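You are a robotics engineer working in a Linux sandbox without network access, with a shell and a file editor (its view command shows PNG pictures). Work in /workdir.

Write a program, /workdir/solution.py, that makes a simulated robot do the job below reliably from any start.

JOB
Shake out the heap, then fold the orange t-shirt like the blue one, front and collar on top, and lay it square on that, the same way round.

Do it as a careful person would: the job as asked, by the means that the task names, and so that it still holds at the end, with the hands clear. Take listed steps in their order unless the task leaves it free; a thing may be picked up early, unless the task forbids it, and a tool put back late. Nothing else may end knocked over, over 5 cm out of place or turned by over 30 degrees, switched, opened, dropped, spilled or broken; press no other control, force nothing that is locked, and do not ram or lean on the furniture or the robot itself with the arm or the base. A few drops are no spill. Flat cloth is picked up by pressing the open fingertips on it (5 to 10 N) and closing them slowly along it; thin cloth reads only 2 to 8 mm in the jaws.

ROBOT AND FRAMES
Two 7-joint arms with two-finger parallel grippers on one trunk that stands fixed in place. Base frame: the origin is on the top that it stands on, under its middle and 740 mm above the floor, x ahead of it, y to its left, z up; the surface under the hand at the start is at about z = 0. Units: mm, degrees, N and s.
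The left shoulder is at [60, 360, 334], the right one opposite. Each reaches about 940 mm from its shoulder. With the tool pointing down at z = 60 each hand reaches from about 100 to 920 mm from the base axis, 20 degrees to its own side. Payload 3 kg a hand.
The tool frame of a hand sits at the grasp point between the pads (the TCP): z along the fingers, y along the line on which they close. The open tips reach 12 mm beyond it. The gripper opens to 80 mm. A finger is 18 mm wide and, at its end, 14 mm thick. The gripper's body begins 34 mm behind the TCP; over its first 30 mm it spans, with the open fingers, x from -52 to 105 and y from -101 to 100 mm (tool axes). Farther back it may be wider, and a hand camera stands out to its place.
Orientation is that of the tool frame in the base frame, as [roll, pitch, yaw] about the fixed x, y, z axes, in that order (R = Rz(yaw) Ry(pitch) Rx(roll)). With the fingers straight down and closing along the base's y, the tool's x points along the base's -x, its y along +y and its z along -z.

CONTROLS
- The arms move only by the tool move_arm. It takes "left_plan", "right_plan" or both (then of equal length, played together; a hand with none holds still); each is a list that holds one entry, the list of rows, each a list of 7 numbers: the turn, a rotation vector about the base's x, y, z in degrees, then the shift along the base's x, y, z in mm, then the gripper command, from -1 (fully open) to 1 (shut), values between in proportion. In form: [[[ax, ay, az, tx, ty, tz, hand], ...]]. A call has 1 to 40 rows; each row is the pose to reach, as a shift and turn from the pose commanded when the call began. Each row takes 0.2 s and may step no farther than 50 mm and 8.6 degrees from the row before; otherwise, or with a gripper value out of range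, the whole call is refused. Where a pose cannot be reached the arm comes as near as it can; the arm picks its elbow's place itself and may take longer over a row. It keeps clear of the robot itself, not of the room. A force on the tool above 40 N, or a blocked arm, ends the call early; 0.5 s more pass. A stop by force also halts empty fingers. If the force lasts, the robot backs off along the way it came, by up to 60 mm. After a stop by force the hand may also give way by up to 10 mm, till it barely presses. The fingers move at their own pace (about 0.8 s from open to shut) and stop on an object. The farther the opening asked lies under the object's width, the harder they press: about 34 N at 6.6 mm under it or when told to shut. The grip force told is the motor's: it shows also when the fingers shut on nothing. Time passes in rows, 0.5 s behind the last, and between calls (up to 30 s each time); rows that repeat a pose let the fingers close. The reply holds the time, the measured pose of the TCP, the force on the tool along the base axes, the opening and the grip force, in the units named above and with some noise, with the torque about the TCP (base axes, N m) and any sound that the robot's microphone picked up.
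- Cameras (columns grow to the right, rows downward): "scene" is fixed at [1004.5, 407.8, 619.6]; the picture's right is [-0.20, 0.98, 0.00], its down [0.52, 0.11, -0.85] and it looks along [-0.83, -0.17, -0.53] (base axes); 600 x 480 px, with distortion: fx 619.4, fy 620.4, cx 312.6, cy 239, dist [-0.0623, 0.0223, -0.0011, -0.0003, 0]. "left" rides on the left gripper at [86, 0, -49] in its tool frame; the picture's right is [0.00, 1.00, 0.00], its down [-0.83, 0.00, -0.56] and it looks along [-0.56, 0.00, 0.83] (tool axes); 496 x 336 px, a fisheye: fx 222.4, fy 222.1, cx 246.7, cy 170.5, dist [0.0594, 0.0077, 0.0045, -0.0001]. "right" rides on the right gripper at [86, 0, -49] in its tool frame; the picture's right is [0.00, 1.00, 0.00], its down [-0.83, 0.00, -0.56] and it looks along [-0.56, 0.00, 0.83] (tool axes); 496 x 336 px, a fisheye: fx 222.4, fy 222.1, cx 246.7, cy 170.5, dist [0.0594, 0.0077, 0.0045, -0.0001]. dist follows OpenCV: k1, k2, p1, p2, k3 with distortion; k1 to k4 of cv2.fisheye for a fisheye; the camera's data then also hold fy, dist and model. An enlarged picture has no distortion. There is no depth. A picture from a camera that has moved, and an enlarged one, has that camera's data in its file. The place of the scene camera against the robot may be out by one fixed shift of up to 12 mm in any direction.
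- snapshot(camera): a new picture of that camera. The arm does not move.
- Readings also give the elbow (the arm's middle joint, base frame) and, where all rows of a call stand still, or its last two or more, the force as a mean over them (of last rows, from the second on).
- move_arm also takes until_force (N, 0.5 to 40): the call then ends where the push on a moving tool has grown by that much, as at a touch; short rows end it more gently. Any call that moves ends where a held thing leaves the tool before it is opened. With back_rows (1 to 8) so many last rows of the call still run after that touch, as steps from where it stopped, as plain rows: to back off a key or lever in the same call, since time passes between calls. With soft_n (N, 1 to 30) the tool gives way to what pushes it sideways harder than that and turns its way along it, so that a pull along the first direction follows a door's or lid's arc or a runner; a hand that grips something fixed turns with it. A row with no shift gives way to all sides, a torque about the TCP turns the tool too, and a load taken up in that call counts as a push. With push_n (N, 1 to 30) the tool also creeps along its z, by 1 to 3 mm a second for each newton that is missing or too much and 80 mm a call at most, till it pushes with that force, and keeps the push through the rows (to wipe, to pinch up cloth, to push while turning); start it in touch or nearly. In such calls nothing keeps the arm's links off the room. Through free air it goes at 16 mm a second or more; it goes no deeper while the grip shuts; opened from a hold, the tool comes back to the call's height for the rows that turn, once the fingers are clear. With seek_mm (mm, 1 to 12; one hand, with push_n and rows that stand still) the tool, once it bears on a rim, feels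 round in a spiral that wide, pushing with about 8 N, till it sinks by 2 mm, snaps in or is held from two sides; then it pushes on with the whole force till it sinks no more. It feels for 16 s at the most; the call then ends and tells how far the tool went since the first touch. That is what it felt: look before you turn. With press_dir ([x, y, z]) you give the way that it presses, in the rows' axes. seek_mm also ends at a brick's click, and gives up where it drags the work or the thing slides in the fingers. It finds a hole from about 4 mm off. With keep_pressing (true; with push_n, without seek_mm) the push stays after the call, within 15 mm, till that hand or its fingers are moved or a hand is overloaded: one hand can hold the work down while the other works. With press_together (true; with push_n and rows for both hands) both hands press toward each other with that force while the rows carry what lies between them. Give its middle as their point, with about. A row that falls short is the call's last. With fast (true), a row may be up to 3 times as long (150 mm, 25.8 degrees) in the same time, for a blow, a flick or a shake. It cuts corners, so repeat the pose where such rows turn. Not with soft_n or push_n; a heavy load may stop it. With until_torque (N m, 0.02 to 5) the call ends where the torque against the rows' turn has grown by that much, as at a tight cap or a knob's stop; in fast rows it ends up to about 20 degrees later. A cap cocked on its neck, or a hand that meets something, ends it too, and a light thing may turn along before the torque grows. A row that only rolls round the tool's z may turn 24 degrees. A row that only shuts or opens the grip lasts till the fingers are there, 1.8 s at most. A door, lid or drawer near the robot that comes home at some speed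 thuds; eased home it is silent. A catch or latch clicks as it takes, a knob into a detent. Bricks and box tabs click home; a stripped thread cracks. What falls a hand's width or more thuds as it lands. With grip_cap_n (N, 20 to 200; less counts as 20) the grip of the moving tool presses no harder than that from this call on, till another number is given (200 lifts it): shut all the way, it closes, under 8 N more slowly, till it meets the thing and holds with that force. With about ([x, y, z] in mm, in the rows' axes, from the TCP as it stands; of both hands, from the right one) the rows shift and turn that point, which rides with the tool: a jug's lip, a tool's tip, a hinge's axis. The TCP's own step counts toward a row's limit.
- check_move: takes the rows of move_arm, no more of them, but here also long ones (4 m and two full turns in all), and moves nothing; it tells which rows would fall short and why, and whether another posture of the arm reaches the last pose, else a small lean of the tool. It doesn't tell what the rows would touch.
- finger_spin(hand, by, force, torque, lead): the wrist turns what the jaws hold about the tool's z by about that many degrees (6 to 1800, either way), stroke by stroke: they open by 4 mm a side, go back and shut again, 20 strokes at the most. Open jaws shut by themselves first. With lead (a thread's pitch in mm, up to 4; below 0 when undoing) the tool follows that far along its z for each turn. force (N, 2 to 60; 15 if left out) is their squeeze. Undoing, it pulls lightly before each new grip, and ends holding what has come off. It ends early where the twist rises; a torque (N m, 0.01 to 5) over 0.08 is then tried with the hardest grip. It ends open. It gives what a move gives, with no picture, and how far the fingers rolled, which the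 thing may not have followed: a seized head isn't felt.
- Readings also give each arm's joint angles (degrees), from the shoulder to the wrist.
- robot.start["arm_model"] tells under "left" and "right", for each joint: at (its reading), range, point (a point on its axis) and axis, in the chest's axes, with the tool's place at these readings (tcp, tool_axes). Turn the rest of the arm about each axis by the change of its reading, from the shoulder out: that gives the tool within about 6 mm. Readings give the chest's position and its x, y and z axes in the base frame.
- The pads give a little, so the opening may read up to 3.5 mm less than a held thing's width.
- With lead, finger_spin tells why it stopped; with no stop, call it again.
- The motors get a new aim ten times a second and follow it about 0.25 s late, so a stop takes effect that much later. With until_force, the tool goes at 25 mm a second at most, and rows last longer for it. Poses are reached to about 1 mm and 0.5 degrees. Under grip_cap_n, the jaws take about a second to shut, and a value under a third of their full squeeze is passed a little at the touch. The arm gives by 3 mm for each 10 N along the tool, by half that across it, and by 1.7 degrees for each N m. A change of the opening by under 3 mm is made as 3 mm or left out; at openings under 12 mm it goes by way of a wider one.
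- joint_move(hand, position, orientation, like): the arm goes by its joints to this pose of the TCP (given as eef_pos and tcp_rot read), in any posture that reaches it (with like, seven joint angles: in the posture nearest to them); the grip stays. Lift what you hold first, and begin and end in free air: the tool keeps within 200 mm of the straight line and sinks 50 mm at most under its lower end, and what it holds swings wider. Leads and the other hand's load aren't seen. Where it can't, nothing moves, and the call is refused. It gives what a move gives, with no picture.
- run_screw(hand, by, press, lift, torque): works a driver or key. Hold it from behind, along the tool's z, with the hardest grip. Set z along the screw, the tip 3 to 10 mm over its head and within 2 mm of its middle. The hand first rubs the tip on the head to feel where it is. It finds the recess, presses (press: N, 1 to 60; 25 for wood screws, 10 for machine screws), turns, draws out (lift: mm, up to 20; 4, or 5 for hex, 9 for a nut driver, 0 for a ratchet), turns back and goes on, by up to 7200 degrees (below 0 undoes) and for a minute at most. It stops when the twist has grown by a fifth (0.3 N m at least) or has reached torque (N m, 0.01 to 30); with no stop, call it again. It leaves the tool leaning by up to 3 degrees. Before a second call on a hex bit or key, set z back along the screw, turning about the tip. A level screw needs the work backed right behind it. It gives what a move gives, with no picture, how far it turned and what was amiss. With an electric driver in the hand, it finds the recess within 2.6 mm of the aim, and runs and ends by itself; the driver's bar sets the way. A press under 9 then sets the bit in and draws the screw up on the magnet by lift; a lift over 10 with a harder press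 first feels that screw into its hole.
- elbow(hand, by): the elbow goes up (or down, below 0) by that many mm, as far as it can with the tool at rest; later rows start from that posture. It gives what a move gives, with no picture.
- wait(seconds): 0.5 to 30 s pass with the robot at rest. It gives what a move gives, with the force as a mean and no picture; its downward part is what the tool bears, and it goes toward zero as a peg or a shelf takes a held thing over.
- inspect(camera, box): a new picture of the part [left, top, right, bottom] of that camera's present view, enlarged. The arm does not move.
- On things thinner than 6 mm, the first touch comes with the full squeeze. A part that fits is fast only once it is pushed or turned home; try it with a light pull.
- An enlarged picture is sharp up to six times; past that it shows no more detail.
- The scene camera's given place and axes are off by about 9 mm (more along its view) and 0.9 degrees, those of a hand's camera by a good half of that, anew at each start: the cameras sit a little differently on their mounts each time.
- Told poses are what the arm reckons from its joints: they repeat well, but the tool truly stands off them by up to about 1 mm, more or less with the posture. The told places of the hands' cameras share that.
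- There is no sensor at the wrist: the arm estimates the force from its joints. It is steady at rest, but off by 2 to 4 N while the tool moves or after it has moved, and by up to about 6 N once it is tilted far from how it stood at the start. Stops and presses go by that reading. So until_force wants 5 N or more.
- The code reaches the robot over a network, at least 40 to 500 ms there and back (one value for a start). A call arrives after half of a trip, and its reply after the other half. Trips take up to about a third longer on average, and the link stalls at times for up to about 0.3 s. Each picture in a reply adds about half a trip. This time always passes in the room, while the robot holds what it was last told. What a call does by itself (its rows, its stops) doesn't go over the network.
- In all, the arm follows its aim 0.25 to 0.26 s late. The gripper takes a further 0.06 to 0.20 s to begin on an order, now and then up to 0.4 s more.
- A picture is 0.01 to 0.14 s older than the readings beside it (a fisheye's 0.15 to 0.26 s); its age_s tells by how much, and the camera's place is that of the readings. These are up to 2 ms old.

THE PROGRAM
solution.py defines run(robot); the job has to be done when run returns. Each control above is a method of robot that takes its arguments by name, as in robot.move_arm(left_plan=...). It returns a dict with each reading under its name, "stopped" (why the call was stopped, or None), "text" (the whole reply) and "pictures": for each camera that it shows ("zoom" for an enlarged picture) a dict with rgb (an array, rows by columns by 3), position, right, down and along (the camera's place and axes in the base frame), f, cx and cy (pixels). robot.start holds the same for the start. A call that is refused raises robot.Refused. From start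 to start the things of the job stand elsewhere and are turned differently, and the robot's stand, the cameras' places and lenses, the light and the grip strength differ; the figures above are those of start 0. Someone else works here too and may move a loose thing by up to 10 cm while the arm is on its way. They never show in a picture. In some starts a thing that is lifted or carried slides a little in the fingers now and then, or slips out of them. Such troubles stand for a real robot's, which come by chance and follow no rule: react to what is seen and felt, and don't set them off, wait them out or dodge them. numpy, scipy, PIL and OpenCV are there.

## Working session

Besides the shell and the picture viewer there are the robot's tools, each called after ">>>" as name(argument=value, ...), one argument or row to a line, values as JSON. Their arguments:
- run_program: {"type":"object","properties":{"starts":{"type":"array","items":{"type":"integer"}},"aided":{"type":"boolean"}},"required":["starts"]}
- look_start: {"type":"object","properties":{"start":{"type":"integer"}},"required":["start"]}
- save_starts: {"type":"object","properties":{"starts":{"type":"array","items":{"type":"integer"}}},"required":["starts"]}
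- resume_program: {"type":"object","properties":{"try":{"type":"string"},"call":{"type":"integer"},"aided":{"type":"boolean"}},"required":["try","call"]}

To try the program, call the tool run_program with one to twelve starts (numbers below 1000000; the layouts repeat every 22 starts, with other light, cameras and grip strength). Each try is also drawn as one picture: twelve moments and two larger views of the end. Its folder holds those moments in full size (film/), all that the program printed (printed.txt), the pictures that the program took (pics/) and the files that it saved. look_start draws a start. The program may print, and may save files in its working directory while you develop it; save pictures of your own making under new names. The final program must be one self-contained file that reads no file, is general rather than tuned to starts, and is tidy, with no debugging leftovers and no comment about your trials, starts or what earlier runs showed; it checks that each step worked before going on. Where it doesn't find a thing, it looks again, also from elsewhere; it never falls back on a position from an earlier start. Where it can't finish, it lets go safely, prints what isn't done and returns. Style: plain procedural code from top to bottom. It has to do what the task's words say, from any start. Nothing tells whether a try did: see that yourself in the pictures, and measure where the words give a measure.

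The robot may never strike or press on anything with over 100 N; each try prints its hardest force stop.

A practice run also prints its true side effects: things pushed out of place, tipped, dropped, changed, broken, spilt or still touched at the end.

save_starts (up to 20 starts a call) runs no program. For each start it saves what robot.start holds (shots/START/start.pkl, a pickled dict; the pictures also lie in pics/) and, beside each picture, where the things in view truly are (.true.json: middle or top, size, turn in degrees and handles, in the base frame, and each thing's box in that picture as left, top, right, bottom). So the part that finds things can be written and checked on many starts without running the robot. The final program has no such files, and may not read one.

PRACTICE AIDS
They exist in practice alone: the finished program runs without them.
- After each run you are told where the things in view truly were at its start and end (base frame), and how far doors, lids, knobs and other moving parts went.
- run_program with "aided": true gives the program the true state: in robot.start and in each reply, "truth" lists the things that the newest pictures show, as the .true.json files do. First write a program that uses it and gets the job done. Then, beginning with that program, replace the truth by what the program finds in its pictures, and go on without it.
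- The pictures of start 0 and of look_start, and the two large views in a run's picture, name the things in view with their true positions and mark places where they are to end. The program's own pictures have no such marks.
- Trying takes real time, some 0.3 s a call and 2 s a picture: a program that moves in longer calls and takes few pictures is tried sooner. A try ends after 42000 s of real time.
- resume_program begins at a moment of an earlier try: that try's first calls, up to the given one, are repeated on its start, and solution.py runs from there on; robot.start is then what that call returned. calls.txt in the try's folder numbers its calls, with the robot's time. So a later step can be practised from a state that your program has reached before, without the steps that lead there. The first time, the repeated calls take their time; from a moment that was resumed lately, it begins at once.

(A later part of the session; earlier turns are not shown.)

```bash
cd /workdir && cat dev/parts/4_*.py dev/parts/5_*.py
```

```text
# ---------------------------------------------------------------- handling cloth

def holding(hands, middle, z, angle, span=0):
    """Poses of shut hands that stand span apart along angle, with their cameras outward."""
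    poses = {}
    for h in hands:
        outward = SIDE[h] * heading(angle)
        p = middle + outward * span / 2
        lean = outward * (len(hands) == 2) * (np.asarray(span) < 200) * np.clip((abs(p - SHOULDER[h]) - 390) / 8, 0, 10)
        poses[h] = pose(p, np.maximum(z, height(p, 5) + 22), angle - 90 - 90 * SIDE[h], lean)
    return poses


def descent(h, grip, opening, inward, levels):
    """Poses so far above a pinch, with the jaws open and the finger on the inward side over the grip."""
    p = flat(grip) - inward * opening / 2
    lean = lean_of(leaned(h, pose(p, PINCH_Z, grip[..., 3], lean_of(grip))))
    z = PINCH_Z + 0.15 * abs(lean) + scene["pile_top"] * (off_pile(p) < -5)
    return pose(p[..., None], z[..., None] + levels, grip[..., 3:4], lean[..., None], opening)


def pinch_room(grips, opening, inward=0):
    return room({h: descent(h, grip, opening, inward, [135, 60, 0]) for h, grip in grips.items()}).min(-1)


def holds(h, least=0.7):
    return h in shut_hands() and least < now["reply"][h + "_opening"]


def check_hold(hands):
    for h in hands:
        if not holds(h):
            raise RuntimeError(f"the {h} hand holds no cloth")


def pinch(grips, opening, inward=0, least=1.5):
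    """Presses the open fingertips on the cloth and shuts them slowly; the one on the inward side stands still."""
    above = {h: descent(h, grip, opening, inward, [135, 42]) for h, grip in grips.items()}
    aside = {h: flat(grip) - np.mean([flat(g) for g in grips.values()]) for h, grip in grips.items()}
    travel({h: way[0] + pose(unit(aside[h]) * over(150 - abs(aside[h])), 0, 0) for h, way in above.items()})
    go(above, 100)
    gaps = np.r_[np.linspace(opening, 12, 5), 0, 0]
    for h, grip in grips.items():
        way = descent(h, grip, opening, inward, [25, 20, 15, 10, 6, 4, 2])
        for deeper in (0, 0.6, 1.2):
            go({h: way}, may_stop=True, until_force=12)
            z = max(way[-1, 2] - 2, now["reply"][h + "_eef_pos"][2] - 2.2) - deeper
            go({h: pose(flat(grip) - inward * gaps / 2, z + (gaps == 0), grip[3], lean_of(way[-1]), gaps)}, may_stop=True)
            if holds(h, least):
                break
            go({h: pose(flat(now[h]), now[h][2] + np.array([4, 4, 4]), grip[3], lean_of(now[h]), opening)})
    check_hold(grips)


def let_go(hands, toward, opening, stroke=0, climb=0):
    """Opens with one finger standing still, strokes the cloth's edge flat and rises."""
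    shifts = toward * (opening * np.array([0.25] + [0.5] * 6) + stroke * np.array([0, 0, 0, 0.5, 1, 1, 1]))
    rises = np.array([0, 0, 0, climb / 2, climb, 50, 110])
    gaps = opening * np.array([0.5] + [1] * 6)
    keep = [0, 1, 2, 3, 4, 5, 6] if stroke > 20 else [0, 1, 2, 4, 5, 6] if stroke else [0, 1, 2, 5, 6]
    go({h: pose(flat(now[h]) + shifts, now[h][2] + rises, now[h][3], lean_of(now[h]), gaps)[keep] for h in hands})


def set_down(hands):
    """Lowers what these hands hold, opens them and lifts them clear."""
    ways = {}
    for h in hands:
        low = min(now[h][2], height(flat(now[h])) + 45)
        ways[h] = pose(flat(now[h]), low + np.array([0, 0, 0, 0, 110]), now[h][3], 0, np.array([0, 34, 34, 34, 34]))
    go(ways)


def lift(goals, speed):
    """Peels the held shirt off the table and takes it to these poses."""
    start, end = (np.mean([flat(poses[h]) for h in goals]) for poses in (now, goals))
    share = np.array([0.05, 0.3, 0.8, 1])
    detour = (scene["shirt"] - start) * np.array([0.08, 0.3, 0.4, 0]) - (end - start) * share * (share < 1)
    ways = {}
    for h, goal in goals.items():
        ways[h] = now[h] + np.outer(share, goal - now[h])
        ways[h][:, :3] += in_space(detour, (goal[2] - now[h][2]) * np.array([0.1, 0.2, 0.2, 0]))
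    go(ways, speed)
    check_hold(goals)


def recover(keep_hold):
    """After a hitch: opens the hands and lifts them clear. One that holds the shirt up may keep it."""
    now["reply"] = now["robot"].wait(seconds=0.5)
    take_bearings(HANDS)
    keeper = [h for h in HANDS if keep_hold and holds(h) and now[h][2] > 120][:1]
    for h in HANDS:
        try:
            if h in keeper:
                scene["shirt"] = flat(now[h])
            elif holds(h) and not keeper:
                set_down([h])
            elif now[h][6] == 0 or now[h][2] < 120:
                go({h: pose(flat(now[h]), np.maximum(now[h][2], [0, 0, 0, 150]), now[h][3], lean_of(now[h]), 34)})
        except (RuntimeError, now["robot"].Refused) as hitch:
            print("while letting go:", hitch)


# ---------------------------------------------------------------- choosing places

def awkward(h, p):
    """How hard it is for this hand to work at p."""
    reach = abs(p - SHOULDER[h])
    cramped = over(310 - reach) + 2 * over(280 - reach) + 3 * over(260 - abs(p - SHOULDER[OTHER[h]]))
    return cramped + over(reach - 680) + over(170 - np.real(p))


def pair_cost(frame, spot):
    """How hard it is to work with the left hand at this spot of the frame and the right one opposite."""
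    askew = abs(np.angle(frame[1], deg=True))
    return awkward("left", place(frame, spot)) + awkward("right", place(frame, np.conj(spot))) + askew / 4


def crowding(frame, half):
    """The cost of a cloth of this half outline reaching onto the pile, against the arms or over the table's edge."""
    free = [off_pile(GRID) - 15, -outside(scene["table"], GRID) - 5] + [abs(GRID - s) - 105 for s in SHOULDER.values()]
    rim = even_outline(mirrored(half))[0]
    points = place((frame[0][:, None], frame[1][:, None]), np.r_[rim[::4], (rim[::12] + rim.mean()) / 2, rim.mean()])
    depth = over(-value_at(np.min(free, 0), points)).max(1)
    return 5 * depth + depth**2 / 4


def spots(xs, ys, angles, lengths=0):
    """Every combination of a place, a direction and a length."""
    return [a.ravel() for a in np.meshgrid(xs[:, None] + 1j * ys, heading(angles), lengths)]


def cheapest(cost, margin):
    """The index of the cheapest candidate that leaves the arms room (margin gives that)."""
    for chunk in np.argsort(cost)[:1600].reshape(-1, 40):
        spare = margin(chunk)
        if spare.max() > 6:
            return chunk[np.argmin(cost[chunk] + over(20 - spare) + 1e4 * (spare <= 6))]
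    raise RuntimeError("no room to lay the shirt")


# ---------------------------------------------------------------- shaking out

def shake_and_lay(hands, frame, laid, cost, drop, spans):
    """Lifts the held shirt, shakes it and lays its free end out flat; the hands keep their hold.

    The cheapest of the candidates is taken: frame is where the free end comes to lie, pointing away
    from the hands, and laid is the length that is laid. Gives the frame that was taken.
    """
    def way(k):
        away, far = frame[1][k, None], laid[k, None]
        back = np.array([-20, -20, 5, 0, 0, 0]) + far * np.array([0, 0, 0, 0.5, 1, 1])
        z = np.minimum(drop - back + [95, 50, 0, 0, 0, 0], [np.inf] * 5 + [45])
        span = spans[0] + (spans[1] - spans[0]) * np.array([0, 0, 0, 0.5, 1, 1])
        angle = pair_angle(away * (1j if len(hands) == 2 else -SIDE[hands[0]]))
        return holding(hands, frame[0][k, None] - away * back, z, angle, span)

    k = cheapest(cost, lambda k: room(way(k), PARK).min(-1))
    ways = way(k)
    scene["lay"] = None, None
    lift({h: p[0] for h, p in ways.items()}, 90)
    flicks = np.array([-1, 1, -1, 1, -1, 1, 0, 0, 0, 0, 0])
    go({h: p[0] + pose(45 * frame[1][k] * flicks, 45 * flicks, 0) for h, p in ways.items()}, 135)
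    go({h: p[1:-1] for h, p in ways.items()})
    scene["shirt"] = frame[0][k] - frame[1][k] * min(laid[k], 280) / 2
    check_hold(hands)
    return frame[0][k], frame[1][k]


def lay_in_line(h):
    """Lays the shirt that hangs from this hand in a line, with its lowest tip toward the other hand."""
    end, away, laid = spots(np.arange(160, 401, 20), SIDE[h] * np.arange(20, 261, 20),
                            -90 * SIDE[h] + np.arange(-45, 46, 7.5), 270)
    frame = (end + away * laid, away)
    cost = crowding(frame, [100 + 70j, -300 + 70j]) / 2 + 2 * awkward(OTHER[h], place(frame, 66)) + awkward(h, end) / 2
    cost += abs(frame[0] - 280 + 50j * SIDE[h]) / 3
    return shake_and_lay([h], frame, laid, cost, TIP_DROP, (0, 0))


def toward_trunk(longest):
    """Candidates for a lay with both hands that ends before the trunk: frames, lengths and the cost of the hands' place."""
    end, away, laid = spots(np.arange(110, 291, 15), np.arange(-90, 91, 15), np.arange(-45, 46, 7.5), np.arange(longest, 99, -10))
    return (end + away * laid, away), laid, longest - laid + 0.15 * pair_cost((end, away), 130j)


def lay_by_tips(span, keeper=None, changes=2):
    """Lays out what hangs below the two held tips; below both sleeves that is the hem.

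    The keeper holds on while the other hand looks for a better tip and changes over to it.
    """
    frame, laid, cost = toward_trunk(190)
    cost += crowding(frame, [12 + 150j, -90 + 170j, -190 + 170j]) + pair_cost(frame, -30 + 128j)
    lay = shake_and_lay(HANDS, frame, laid, cost, TIPS_DROP, (span, min(span, 260)))
    if keeper:
        free = OTHER[keeper]
        set_down([free])
        shirt = glance(place(lay, -70 + 70j * SIDE[free]))
        if shirt and not flat_hem(shirt, lay):
            top = free_sleeve(shirt, lay)
            if top and top[1] == SIDE[free] and sleeve(shirt, *top)[0] == free and abs(top[0][1] - lay[1]) > 0.27:
                take([free], *sleeve(shirt, *top)[1])
                return lay_by_tips(TIPS_SPAN)
            if not top and changes:
                take([free], *just_inside(shirt, outermost(shirt, lay, -40 + 40j * SIDE[free], 1, 150)))
                return lay_by_tips(250, free, changes - 1)
    set_down(shut_hands())
    scene["lay"] = "by two tips", lay


def lay_by_hem(grips, inward):
    """Takes the hem's corners and lays the shirt out with its collar away from the robot."""
    pinch(grips, 30, inward)
    frame, laid, cost = toward_trunk(HEM_DROP - 6)
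    cost += crowding(frame, [5, 16 + 76j, -50 + 175j, -100 + 205j, -170 + 185j, -250 + 145j]) + pair_cost(frame, -40 + 72j)
    cost += sum(np.minimum(*(awkward(h, place(frame, -102 + s)) for h in HANDS)) for s in (160j, -160j)) + 3 * over(180 - laid)
    lay = shake_and_lay(HANDS, frame, laid, cost, HEM_DROP, (HEM_SPAN, HEM_SPAN))
    set_down(HANDS)
    scene["lay"] = "by the hem", lay


def take(hands, spot, inward):
    """Pinches this spot across the inward direction with the first of these hands that has room; gives that hand."""
    angles = 90 + np.arange(-120, 121, 15)
    for h in hands:
        grips = holding([h], spot, 0, angles)
        spare = pinch_room(grips, 40)
        k = np.argmax(np.minimum(spare, 20) - abs(angles - 90) / 30 + 5 * abs((heading(angles) / inward).real))
        if spare[k] > 0:
            pinch({h: grips[h][k]}, 40)
            return h
    raise RuntimeError("the shirt is out of reach")


def just_inside(shirt, tip):
    """A spot on the cloth just inside this point of its outline, and the direction that leads there."""
    inward = unit(GRID[shirt["mask"] & (abs(GRID - tip) < 45)].mean() - tip)
    return tip + 24 * inward, inward


def outermost(shirt, frame, around, outward, within):
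    """The outline's outermost point near this place of the frame."""
    points = local(frame, shirt["edge"][0])
    return shirt["edge"][0][np.argmax((points / outward).real - 100 * over(abs(points - around) - within))]


def best_fit(shirt, model, directions):
    frame = fits(shirt["edge"], model, directions, 1)[0]
    return matched(shirt["edge"], model, frame).mean(), frame


def face_up(shirt, around):
    return np.sum(abs(shirt["print"] - around) < 70) * CELL**2 > 1000


def flat_hem(shirt, lay):
    """The grips for the hem's corners and their inward direction, if the hem lies flat there; else None."""
    share, frame = best_fit(shirt, pattern(HEM), lay[1] * heading(np.arange(-24, 25, 3)))
    left, right = (outermost(shirt, frame, 143j * side, 1 + 1j * side, 50) - frame[1] * (38 + 18j * side) for side in (1, -1))
    if share > 0.75 and area(shirt["mask"]) > 52000:
        return holding(HANDS, (left + right) / 2, 0, pair_angle(left - right), abs(left - right)), 1j * unit(left - right)
    return None


def sleeve(shirt, frame, side):
    """The hand that has to take this sleeve for the shirt to end face down, and where to take it."""
    hand = "left" if (side > 0) != face_up(shirt, place(frame, -145)) else "right"
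    return hand, just_inside(shirt, outermost(shirt, frame, -110 + 190j * side, 1j * side, 80))


def free_sleeve(shirt, lay):
    """Where a shoulder with its sleeve lies flat: the frame of the shirt's top and the side of that sleeve; else None."""
    model, found = pattern(TOP + SLEEVE), []
    for side in (1, -1):
        shown = part_of(model, side * model[0].imag > -100)
        found.append((*best_fit(shirt, shown, lay[1] * heading(-side * np.arange(-5, 71, 3))), side))
    share, frame, side = max(found, key=lambda f: f[0])
    return (frame, side) if share > 0.7 and abs(np.angle(frame[1] / lay[1], deg=True)) < 56 else None


def spread(h, owner, doubt=40):
    """Passes the shirt on till it hangs by a true tip in the owner's hand; then lays it out by that and the lowest tip.

    From a true tip the shirt is longest. The more doubt there is about the hold, the more length is asked for.
    """
    for passes in range(5):
        line = lay_in_line(h)
        for held in (True, False):
            shirt = glance(line[0])
            if shirt is None:
                raise RuntimeError("the shirt is out of sight")
            tip = outermost(shirt, line, -80, 1, 220)
            beyond = local(line, tip).real
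            if held and h == owner and beyond > 12 + doubt - 15 * passes**2:
                take([OTHER[h]], *just_inside(shirt, tip))
                return lay_by_tips(min(330 + beyond, TIPS_SPAN), owner)
            if held:
                set_down([h])
        owner = OTHER[owner]
        h = take([owner, OTHER[owner]], *just_inside(shirt, tip))
    raise RuntimeError("the shirt stays tangled")


def spread_by_sleeve(shirt, frame, sides):
    owner, where = min((sleeve(shirt, frame, side) for side in sides), key=lambda s: awkward(s[0], s[1][0]))
    spread(take([owner, OTHER[owner]], *where), owner, 0)


def spread_by_tip(shirt, merit):
    """Spreads the shirt from the point of its outline with the most merit that can be taken well."""
    points = shirt["edge"][0]
    unsound = over(outside(scene["table"], points) + 30) + over(25 - off_pile(points))
    unsound += np.minimum(*(awkward(h, points) for h in HANDS))
    luck = now["dice"].uniform(0, 1 + 40 * scene["hitches"], len(points))
    spot, inward = just_inside(shirt, points[np.argmax(merit - unsound + luck)])
    h = take(sorted(HANDS, key=lambda h: awkward(h, spot) + abs(spot - SHOULDER[h]) / 20), spot, inward)
    spread(h, h)


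def spread_further(shirt, lay):
    """Goes on from a lay by two tips: to the hem if that lies flat, else toward a hold on both sleeves."""
    hem = flat_hem(shirt, lay)
    if hem and pinch_room(hem[0], 30, hem[1]) > -3:
        return lay_by_hem(*hem)
    if top := free_sleeve(shirt, lay):
        return spread_by_sleeve(shirt, top[0], top[1:])
    return spread_by_tip(shirt, local(lay, shirt["edge"][0]).real)
```

```bash
cd /workdir && cat dev/parts/6_*.py; cat dev/hooks.py dev/cheat.py dev/xh.py; cat /tmp/var.py
```

```text
# ---------------------------------------------------------------- folding

def edge_along(shirt, frame, start, direction):
    """How far the cloth reaches from a point of the frame in this direction."""
    steps = np.arange(0, 260.0)
    on_cloth = value_at(shirt["mask"], place(frame, start + direction * steps))
    return steps[on_cloth.argmin()]


def widths(shirt, frame):
    """How far the cloth reaches to the left and to the right, at three places along the sleeves."""
    return np.array([[edge_along(shirt, frame, t, 1j * side) for t in (-60, -90, -120)] for side in (1, -1)])


def top_of(shirt, lay):
    """The frame of a shirt that was laid by its hem, and whether it lies ready to be folded."""
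    model = pattern(TOP + [-165 + 170j, -175 + 145j, -260 + 145j])
    model = part_of(model, (model[0].real > -58) | (model[0].real < -180))
    _, frame = best_fit(shirt, model, lay[1] * heading(np.arange(-8, 9, 2)))
    shoulders = matched(shirt["edge"], model, frame)[model[0].real > -58].mean()
    return frame, shoulders > 0.6 and widths(shirt, frame)[:, 1:].min() > 125 and not face_up(shirt, place(frame, -145))


def fold_sleeve(shirt, frame, side):
    """Pinches the sleeve's edge and turns it over onto the back; one that is folded too wide is drawn further in."""
    inward, reach = -1j * side * frame[1], widths(shirt, frame)[int(side < 0)]
    folded = reach[1] < 125
    along = -65 - 27 * reach.argmax() if folded else -86
    edge = min(edge_along(shirt, frame, along, 1j * side), 200)
    start = place(frame, along + 1j * side * (edge - 32))
    goal = place(frame, along - 4 + 1j * side * (2 * FOLD_LINE - edge - 12 if folded else 8))
    sweep = np.linspace(0, np.pi, 7)[1:]
    p = start + (goal - start) * (1 - np.cos(sweep)) / 2
    z = np.interp(sweep, [0, np.pi], [18, 30]) + min(0.55 * abs(goal - start), 60) * np.sin(sweep)
    choices = []
    for h in HANDS:
        for angle in pair_angle(inward * np.array([1j, -1j])):
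            grips, way = holding([h], start, 0, angle), holding([h], p, z, angle)
            spare = min(pinch_room(grips, 28, inward), room(way).min(), 30)
            choices.append((spare - abs(angle - 90) / 50 - awkward(h, start) / 10 - abs(start - SHOULDER[h]) / 100, spare, grips, way))
    _, spare, grips, way = max(choices, key=lambda c: c[0])
    if spare < -5:
        raise RuntimeError("a sleeve is out of reach")
    pinch(grips, 28, inward)
    go(way)
    check_hold(grips)
    let_go(grips, inward, 30, 8, 15)


def s_way(frame, base, span):
    """The hands' way that lays the hanging shirt in this frame: hem first, then the chest back over it.

    Hands that are drawn together and turned keep the sides of the hem shut as it lands.
    """
    along = np.array([52, 52, -46, -114, -142, -112, -42, 15, 48])
    z = np.array([405, 365, 295, 210, 165, 180, 160, 108, 40])
    origin, direction = np.asarray(frame[0])[..., None], np.asarray(frame[1])[..., None]
    gathered = np.array([1, 1, 1, 1, 1, 0.7, 0.3, 0, 0])
    spans = np.maximum(span + 10 - (10 + GATHER) * gathered, 124)
    ways = holding(HANDS, origin + direction * along, z + base, pair_angle(direction / 1j), spans)
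    return {h: way + pose(0, 0, SIDE[h] * TWIST * gathered) for h, way in ways.items()}


def free_spot(span):
    """A frame on the bare table where the folded shirt can be laid and be fetched by one hand."""
    spot, direction, _ = spots(np.arange(200, 601, 20), np.arange(-400, 401, 20), 180 + np.arange(-45, 46, 15))
    carrier = min(HANDS, key=lambda h: abs(scene["pile"][0] - SHOULDER[h]))
    frame = (spot, direction)
    cost = crowding(frame, [130 + 110j, -130 + 110j]) + 2 * awkward(carrier, place(frame, -60))
    cost += sum(pair_cost((spot, -direction), t + 72j) for t in (140, -110)) + abs(direction - scene["pile"][1]) * 20
    k = cheapest(cost, lambda k: room(s_way((spot[k], direction[k]), 0, span)).min(-1))
    return spot[k], direction[k]


def fold_in_half(shirt, frame):
    """Lifts the shirt by its shoulders and lays it folded on the pile, or beside it if both hands cannot get there."""
    aside = 1j * np.array([1, -1]) * (np.clip(widths(shirt, frame)[:, :2].mean(1), 82, 98) - 14)
    left, right = (place(frame, s - 60 - INSET + edge_along(shirt, frame, s - 60, 1)) for s in aside)
    span = abs(left - right)
    spot = None if room(s_way(scene["pile"], scene["pile_top"], span)).min() > 2 else free_spot(span)
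    base = 0 if spot else scene["pile_top"]
    pinch(holding(HANDS, (left + right) / 2, 0, pair_angle(left - right), span), min(INSET, 28), 1j * unit(left - right))
    scene["lay"] = None, None
    lift({h: way[0] for h, way in s_way(spot or scene["pile"], base, span).items()}, 45)
    follow_pile([corrected(p) for p in snap(HANDS)])
    target = spot or scene["pile"]
    scene["shirt"] = target[0]
    go(s_way(target, base, span))
    check_hold(HANDS)
    let_go(HANDS, target[1], 24, 53)
    scene["lay"] = "folded", None


def fold(shirt, frame):
    """Does the next fold of the shirt that lies face down in this frame. False if it no longer lends itself to that."""
    collar = pattern(TOP)
    in_place = matched(shirt["edge"], collar, frame)[abs(collar[0].imag) < 70].mean() > 0.4
    reach = widths(shirt, frame)
    too_wide = np.array([1, -1])[(reach - [0, 0, 6]).max(1) > FOLD_LINE + 10 + 5 * scene["folds"]]
    scene["folds"] += 1
    if not in_place or reach.min() < 66 or scene["folds"] > 4:
        return False
    for side in too_wide:
        fold_sleeve(shirt, frame, side)
    if too_wide.size == 0:
        fold_in_half(shirt, frame)
    return True


def folded_frame(shirt):
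    """The frame of the shirt if it lies neatly folded, front up, else None."""
    if not face_up(shirt, shirt["middle"]) or not 0.7 < area(shirt["mask"]) / 32000 < 1.4:
        return None
    points = shirt["edge"][0]
    turn = heading(cv2.minAreaRect(np.c_[points.real, points.imag].astype("f4"))[2]) * 1j ** np.arange(4)
    direction = turn[np.argmax(((shirt["middle"] - shirt["print"].mean()) / turn).real)]
    q = points / direction
    low, high = (np.percentile(q.real, k) + 1j * np.percentile(q.imag, k) for k in (2, 98))
    frame, size = ((low + high) / 2 * direction, direction), high - low
    filled = area(shirt["mask"]) / (size.real * size.imag)
    print_at = local(frame, shirt["print"].mean())
    neat = abs(size.real - 194) < 25 and abs(size.imag - 174) < 25 and filled > 0.85 and abs(print_at.imag) < 22
    return frame if neat else None


def off_target(frame):
    """How far the folded shirt's corners are from where they belong."""
    corners = np.array([95 + 84j, 95 - 84j, -95 + 84j, -95 - 84j])
    miss = local(scene["pile"], place(frame, corners)) - corners
    return max(abs(miss.real).max(), abs(miss.imag).max())


def carry(shirt, frame):
    """Takes the folded shirt by the middle of its fold and lays it on the pile, collar end first."""
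    start = place(frame, 46 - edge_along(shirt, frame, 0, -1))
    goal, direction = scene["pile"]
    p = np.r_[start + frame[1] * np.array([16, 76, 76]), goal + direction * np.array([95, 85, 10, -52])]
    z = np.r_[height(start) + np.array([90, 200, 240]), scene["pile_top"] + np.array([225, 160, 95, 27])]
    choices = []
    for h in HANDS:
        for first in pair_angle(frame[1] * np.array([1j, -1j])):
            for full_turn in (-360, 0, 360):
                turn = np.angle(direction / frame[1], deg=True) + full_turn
                grips = holding([h], start, 0, first)
                way = holding([h], p, z, first + turn * np.array([0, 0, 0, 1, 1, 1, 1]))
                spare = min(pinch_room(grips, 44, frame[1]), room(way).min(), 30)
                choices.append((spare - abs(turn) / 50, grips, way))
    spare, grips, way = max(choices, key=lambda c: c[0])
    if spare < -8:
        raise RuntimeError("the pile is out of reach")
    pinch(grips, 44, frame[1], 4)
    go(way)
    check_hold(grips)
    scene["shirt"] = goal
    let_go(grips, -direction, 44)


# ---------------------------------------------------------------- the job

def advance():
    """Looks at the shirt and does the next step. True once it lies folded on the pile."""
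    if shut_hands():
        return spread(shut_hands()[0], shut_hands()[0])
    shirt = look() if scene["shirt"] is not None else None
    if shirt is None:
        scene["shirt"] = survey(now["dice"].uniform(-12, 12) if "camera_error" in scene else 0)
        return False
    how, frame = scene["lay"]
    if how == "by two tips" and scene["hitches"] < 2:
        return spread_further(shirt, frame)
    if how == "by the hem" and scene["hitches"] < 2:
        frame, ready = top_of(shirt, frame)
        if not ready:
            return spread_by_sleeve(shirt, frame, (1, -1))
        how = "face down"
        scene.update(lay=(how, frame), folds=0)
    if how == "face down" and fold(shirt, frame):
        return False
    if how == "folded" and (frame := folded_frame(shirt)):
        return off_target(frame) < 20 or carry(shirt, frame)
    return spread_by_tip(shirt, abs(shirt["edge"][0] - shirt["middle"]))


def run(robot):
    scene.clear()
    scene.update(shirt=None, lay=(None, None), hitches=0)
    now.clear()
    now.update(robot=robot, reply=robot.start, dice=np.random.default_rng(0))
    take_bearings(HANDS)
    for _ in range(ROUNDS):
        try:
            if advance():
                print("The orange t-shirt lies folded on the blue one.")
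                return
            scene["hitches"] = 0
        except (RuntimeError, robot.Refused) as hitch:
            print("step broken off:", hitch)
            scene["hitches"] += 1
            recover(scene["hitches"] < 2)
    recover(False)
    print("Not done: the orange t-shirt does not lie neatly folded on the blue one.")


# ======== dev hooks
import os, time, pickle, traceback
_T0 = time.time(); _N = [0]
_MOCK = os.environ.get("MOCKDIR")
LIMIT = float(os.environ.get("LIMIT", 380))
def say(*a):
    with open("log.txt", "a") as f: f.write(" ".join(map(str, a)) + "\n")
print = say
def _c(p): return f"({p.real:.0f},{p.imag:.0f})"
def _f(fr): return _c(fr[0]) + f"@{np.angle(fr[1], deg=True):.0f}"
def _t(): return f"t={now['reply']['time']:.0f} c={_V.get('calls')}"
def _wrap(name, after=None, before=None):
    f = globals()[name]
    def g(*a, **k):
        if before: before(*a, **k)
        r = f(*a, **k)
        if after: after(r, *a, **k)
        return r
    globals()[name] = g
_V = {"tag": "start"}
def _tag(t): return lambda *a, **k: _V.update(tag=t)
def _save():
    if "im" in _V: cv2.imwrite(_V["name"], _V["im"][::-1, ::-1, ::-1])
def _px(p): q = (np.asarray(p) - _V["o"]) / 1.5; return np.stack([q.imag, q.real], -1).round().astype("i4")
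def _dots(P, c):
    for q in _px(P): cv2.circle(_V["im"], tuple(map(int, q)), 0, c)
def _truth(key):
    return [t for t in _V.get("truth") or [] if key in t["name"]]
def _after_follow(r, pics):
    _V["pic"] = pics[0]
    if len(pics) > 1: say("   hang", _true_in((np.mean([flat(now[h]) for h in HANDS]), 1j * unit(flat(now["left"]) - flat(now["right"])))))
    if len(pics) > 1 or abs(_V.get("pile", 0) - scene["pile"][0]) > 4: say("   pile", _f(scene["pile"]), [(t["centre"], t.get("yaw")) for t in _truth("blue") + _truth("yellow")]); _V["pile"] = scene["pile"][0]
_wrap("follow_pile", _after_follow)
def _after_look(sh, p, z=0):
    _N[0] += 1
    c = sh["middle"] if sh else p
    _V["o"] = c - 300 - 300j; g = _V["o"] + 1.5 * (np.arange(400)[:, None] + 1j * np.arange(400))
    _V["im"] = np.clip(np.exp(np.nan_to_num(from_above(_V["pic"], height(g) + 4, g))) * 1.4, 0, 255).astype("u1")
    _V["name"] = f"v_{_N[0]:02d}.png"
    pickle.dump({"pic": _V["pic"], "scene": dict(scene), "truth": _V.get("truth"), "last": _V.get("last"), "now": {h: now[h] for h in HANDS}}, open(f"s_{_N[0]:02d}.pkl", "wb"))
    if sh: _dots(sh["edge"][0], (0, 255, 0))
    _dots(even_outline(place(scene["pile"], mirrored(FOLDED)))[0][::2], (255, 255, 255))
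    if "last" in _V: _dots(place(_V["last"], np.r_[np.arange(-60, 61, 6) * 1j, -np.arange(0, 90, 6)]), (120, 120, 255))
    for t in _truth("orange"):
        if "own_corners" in t:
            for k, q in enumerate(_px(flat(np.array(t["own_corners"] + [t["neck"]])))): cv2.putText(_V["im"], "o", (int(q[0]) - 4, int(q[1]) + 3), 0, 0.45, [(255, 0, 255), (255, 0, 255), (0, 0, 0), (0, 0, 0), (255, 255, 255)][k], 1)
    _save()
    say(f"L{_N[0]} {_t()} real={time.time()-_T0:.0f} step={_V['tag']}", sh and f"mid {_c(sh['middle'])} area {area(sh['mask'])/1000:.0f} print {len(sh['print'])*CELL**2:.0f} whole {sh['whole']} held {shut_hands()}")
_wrap("glance", _after_look)
def _after_fit(r, sh, model, dirs):
    if r[0] > 0.62: _dots(place(r[1], model[0]), (80, 200, 255)); _save()
    say(f"   fit {len(model[0])} {r[0]:.2f} {_f(r[1])}")
_wrap("best_fit", _after_fit)
_wrap("top_of", lambda r, sh, lay: say("   top", _f((local(lay, r[0][0]), r[0][1] / lay[1])), r[1], widths(sh, r[0]).astype(int).tolist()))
def _before_pinch(grips, opening, inward=0, least=0):
    if "im" in _V:
        for h, g in grips.items():
            d = 1j * heading(g[3]) * opening / 2; m = flat(g) - inward * opening / 2
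            cv2.line(_V["im"], *[tuple(map(int, q)) for q in _px([m - d, m + d])], (255, 255, 0) if h == "left" else (0, 255, 255), 2)
        _save()
    _V["tries"] = []
def _hands(hs): return " ".join(f"{h[0]}{now[h][:6].round().astype(int).tolist()} op {now['reply'][h+'_opening']}" for h in hs)
_wrap("pinch", lambda r, grips, *a, **k: say("   pinch", _t(), _hands(grips), *_V["tries"]), _before_pinch)
def _after_go(r, ways, speed=45, may_stop=False, **k):
    R = now["reply"]
    if may_stop:
        h = list(ways)[0]; _V["tries"].append(f"[z{R[h+'_eef_pos'][2]} F{R[h+'_wrist_force'][2]:.0f}{' STOP' if R['stopped'] else ''}" if k else f"{R[h+'_opening']}{' STOP' if R['stopped'] else ''}]")
    for h in ways:
        if not _MOCK:
            e = np.linalg.norm(arm_balls(h, now[h])[0][len(HAND_BALLS)] - R[h + "_elbow"])
            if e > 130 and abs(e - _V.get("e", 0)) > 30: _V["e"] = e; say("   elbow off", h, round(e), now[h].round().tolist(), R[h + "_joint angles"])
            q5 = R[h + "_joint angles"][4]
            if abs(q5) > 50 and abs(q5 - _V.get("q5" + h, 0)) > 25: _V["q5" + h] = q5; say("   wrist off", h, now[h].round().tolist(), R[h + "_joint angles"])
_wrap("go", _after_go)
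def _after_lay(r, hands, frame, laid, cost, drop, spans):
    _V["last"] = r; _V["tag"] = {TIP_DROP: "line", TIPS_DROP: "tips", HEM_DROP: "hem"}[drop]
    say("   laid", _V["tag"], _f(r), _t(), _hands(hands))
_wrap("shake_and_lay", _after_lay)
_wrap("fold_sleeve", None, _tag("sleeve")); _wrap("fold_in_half", None, _tag("folded")); _wrap("carry", None, _tag("carried"))
def _shot(tag):
    if _MOCK or not _V.get("film"): return
    p = np.mean([now[h][:3] for h in shut_hands()], 0) - [0, 0, 120] if shut_hands() else in_space(scene["shirt"], 40)
    c = _V["scenecam"]; x, y, d = (p - c["position"]) @ camera_axes(c); r = c["f"] * (260 if shut_hands() else 160) / d
    u, v = np.clip(c["cx"] + c["f"] * x / d, r, 600 - r), np.clip(c["cy"] + c["f"] * y / d, min(r, 240), 480 - min(r, 240))
    z = now["robot"].inspect(camera="scene", box=[int(u - r), max(0, int(v - r)), int(u + r), min(480, int(v + r))])["pictures"]["zoom"]["rgb"]
    _V["k"] = _V.get("k", 0) + 1; cv2.imwrite(f"x_{_V['k']:02d}{tag}.png", z[..., ::-1])
_wrap("lift", lambda *a: _V["tag"] == "folded" and _shot("hang"))
_wrap("let_go", lambda *a: _V["tag"] in ("folded", "carried") and _shot("done"), lambda *a: _V["tag"] in ("folded", "carried") and _shot("laid"))
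_wrap("let_go", None, lambda hs, *a, **k: say("   release", _t(), _hands(hs)))
_wrap("recover", None, lambda k: say("   recover", _t(), _hands(HANDS), _V.get("tries", "")) or _V.update(tag=_V["tag"].rstrip("X") + "X"))
_wrap("survey", lambda r, *a: say("survey", _t(), r, "pile" in scene and (_f(scene["pile"]), round(scene["pile_top"]), scene["table"][1].round().tolist(), scene["camera_error"].round(1).tolist())))
def _true_in(fr):
    return [np.round(np.c_[local(fr, flat(P)).real, local(fr, flat(P)).imag, P[:, 2]]).astype(int).tolist() for P in [np.array(t["own_corners"] + [t["neck"], t["centre"]]) for t in _truth("orange") if "own_corners" in t]]
_wrap("fold", None, lambda sh, fr: say("   widths", widths(sh, fr).astype(int).tolist(), _true_in(fr)))
def _after_folded(r, sh):
    q = local(r or scene["pile"], sh["edge"][0])
    say("   folded", r and (_f((local(scene["pile"], r[0]), r[1] / scene["pile"][1])), round(off_target(r))), "size", round(np.ptp(q.real)), round(np.ptp(q.imag)))
    say("   true", _true_in(r if r and abs(r[0] - scene["pile"][0]) > 100 else scene["pile"]), [(t["centre"], t.get("yaw")) for t in _truth("blue")], _f(scene["pile"]))
    if not _MOCK:
        z = now["robot"].inspect(camera=_V["pic"]["hand"], box=[178, 60, 318, 200])["pictures"]["zoom"]["rgb"]
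        cv2.imwrite(f"z_{_N[0]:02d}.png", z[..., ::-1])
_wrap("folded_frame", _after_folded)
def _before_adv():
    if now["reply"]["time"] - now["robot"].start["time"] > LIMIT + 90 * (scene["lay"][0] in ("by the hem", "face down", "folded")): raise SystemExit
_wrap("advance", None, _before_adv)
_run = run
class _Spy:
    def __init__(s, r): s.r = r; s.start = r.start; s.Refused = r.Refused; _V["calls"] = 0
    def __getattr__(s, name):
        def f(**k):
            try: out = getattr(s.r, name)(**k)
            except s.Refused as e: say("   REFUSED", name, str(e)[:160], k.get("position", "")); raise
            _V["calls"] += 1
            if "short" in out.get("text", ""): say("   TEXT", out["text"][max(0, out["text"].index("short") - 60):][:260].replace("\n", " "))
            if name == "snapshot": _V["truth"] = out.get("truth")
            return out
        return f
def run(robot):
    if "scene" in robot.start.get("pictures", {}): _V["scenecam"] = robot.start["pictures"]["scene"]; _V["film"] = True
    try: _run(_Spy(robot))
    except SystemExit: say("time limit")
    except Exception: say(traceback.format_exc()[-900:])
    say("end", _t(), f"real={time.time()-_T0:.0f}")
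# practice only: find sleeves by the truth, stop after the first fold
def _sleeves(): 
    t = [t for t in _truth("orange") if "own_corners" in t]
    return flat(np.array(t[0]["own_corners"][2:])) if t else None
_by_tip = spread_by_tip
def spread_by_tip(shirt, merit):
    S = _sleeves()
    if _V.get("folds", 0) >= FOLDS_WANTED: raise SystemExit
    if S is not None and scene["hitches"] == 0:
        P = shirt["edge"][0]
        c = [(abs(P - s).min() + awkward(h, s) / 3 + over(25 - off_pile(s)), h, P[abs(P - s).argmin()]) for h, s in zip(HANDS, S)]
        d, h, tip = min(c, key=lambda c: c[0])
        if d < 45: return spread(take([h, OTHER[h]], *just_inside(shirt, tip)), h, 0)
    return _by_tip(shirt, merit)
_sleeve = sleeve
def sleeve(shirt, frame, side):
    hand, where = _sleeve(shirt, frame, side); S = _sleeves()
    return (hand if S is None else HANDS[abs(S - where[0]).argmin()]), where
_wrap("fold_in_half", lambda *a: _V.update(folds=_V.get("folds", 0) + 1))
FOLDS_WANTED = 1
def _variant(r, *a):
    v = VARIANTS[min(VARIANTS, key=lambda p: abs(p - scene["pile"][0]))]
    globals().update(v); say("   variant", v)
_wrap("survey", _variant)
PILES = {0: 537-4j, 1: 181-566j, 2: 311-499j, 3: 394+12j, 4: 629+104j, 5: 514-11j, 6: 513-7j, 7: 431-3j, 8: 547+167j, 9: 419+40j, 10: 584+299j, 11: 605+92j, 12: 415+55j, 13: 573+39j, 14: 488-26j, 15: 465+72j, 16: 607+86j, 17: 363-539j, 18: 594+64j, 19: 527-7j}
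# experiment helpers on top of the real program
def truth_now():
    now["robot"].snapshot(camera="scene")
def pairframe(): return (np.mean([flat(now[h]) for h in HANDS]), 1j * unit(flat(now["left"]) - flat(now["right"])))
def note(tag, frame=None, shot=False):
    now["robot"].wait(seconds=0.8); truth_now()
    if not _truth("orange"): now["robot"].snapshot(camera="left")
    say(f"{tag:10s}", _true_in(frame or pairframe()), [now["reply"][h + "_opening"] for h in HANDS])
    if shot: _shot(tag)
def twisted(poses, twist):
    return {h: p + SIDE[h] * twist * np.eye(7)[3] for h, p in poses.items()}
_A, _B = dict(GATHER=22, TWIST=0), dict(GATHER=0, TWIST=28)
_C, _D = dict(INSET=31), dict(INSET=25)
VARIANTS = {PILES[l]: v for ls, v in (((0, 1, 3), {**_A, **_C}), ((5, 2, 7), {**_B, **_C}), ((19, 10, 9), {**_A, **_D}), ((14, 4, 12), {**_B, **_D})) for l in ls}
LIMIT = 290
```

```bash
cd /workdir && cat fold.py && python3 fold.py 034 88,93,89,90 300 && ls runs | tail -15
```

```text
# fold.py <try> [starts] : per start: hem lay, after sleeves, hang, laid, done(z zoom)
from lib0 import *
import sys,glob,re,os
T=sys.argv[1]; S=sys.argv[2].split(',') if len(sys.argv)>2 and sys.argv[2] else None; N=int(sys.argv[3]) if len(sys.argv)>3 else 270
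ims=[]
def tile(f,tag,crop=0):
    o=np.zeros((N,N,3),'u1')
    if f and os.path.exists(f):
        i=np.array(Image.open(f).convert('RGB'))
        if crop: i=i[crop:-crop,crop:-crop]
        k=N/max(i.shape[:2]); i=cv2.resize(i,None,fx=k,fy=k,interpolation=cv2.INTER_AREA if k<1 else cv2.INTER_CUBIC); o[:i.shape[0],:i.shape[1]]=i[:N,:N]
    ims.append(cv2.putText(o,tag,(3,14),0,.5,(255,255,0),1))
for d in sorted(glob.glob(f'runs/{T}_*')):
    s=d.split('start')[-1]
    if S and s not in S: continue
    L=[(int(a),b) for a,b in re.findall(r'^L(\d+) .*step=(\w+)',open(d+'/log.txt').read(),re.M)]
    for j,(n,st) in enumerate(L):
        if st=='folded' and L[j-1][1]!='folded':
            h=max(m for m,t in L[:j] if t=='hem') if any(t=='hem' for m,t in L[:j]) else 1
            k=sum(1 for i in range(j) if L[i][1]=='folded' and L[i-1][1]!='folded')
            tile(f'{d}/v_{h:02d}.png',f'{s} L{h}',40); tile(f'{d}/v_{n-1:02d}.png',f'L{n-1}',40)
            for w in ('hang','laid'):
                x=sorted(glob.glob(f'{d}/x_*{w}.png')); tile(x[k] if len(x)>k else None,w)
            tile(f'{d}/z_{n:02d}.png',f'L{n}')
grid(ims,5)
032_start80
032_start85
033_start296
034_start100
034_start102
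034_start107
034_start318
034_start88
034_start89
034_start90
034_start91
034_start92
034_start93
034_start95
034_start97
```

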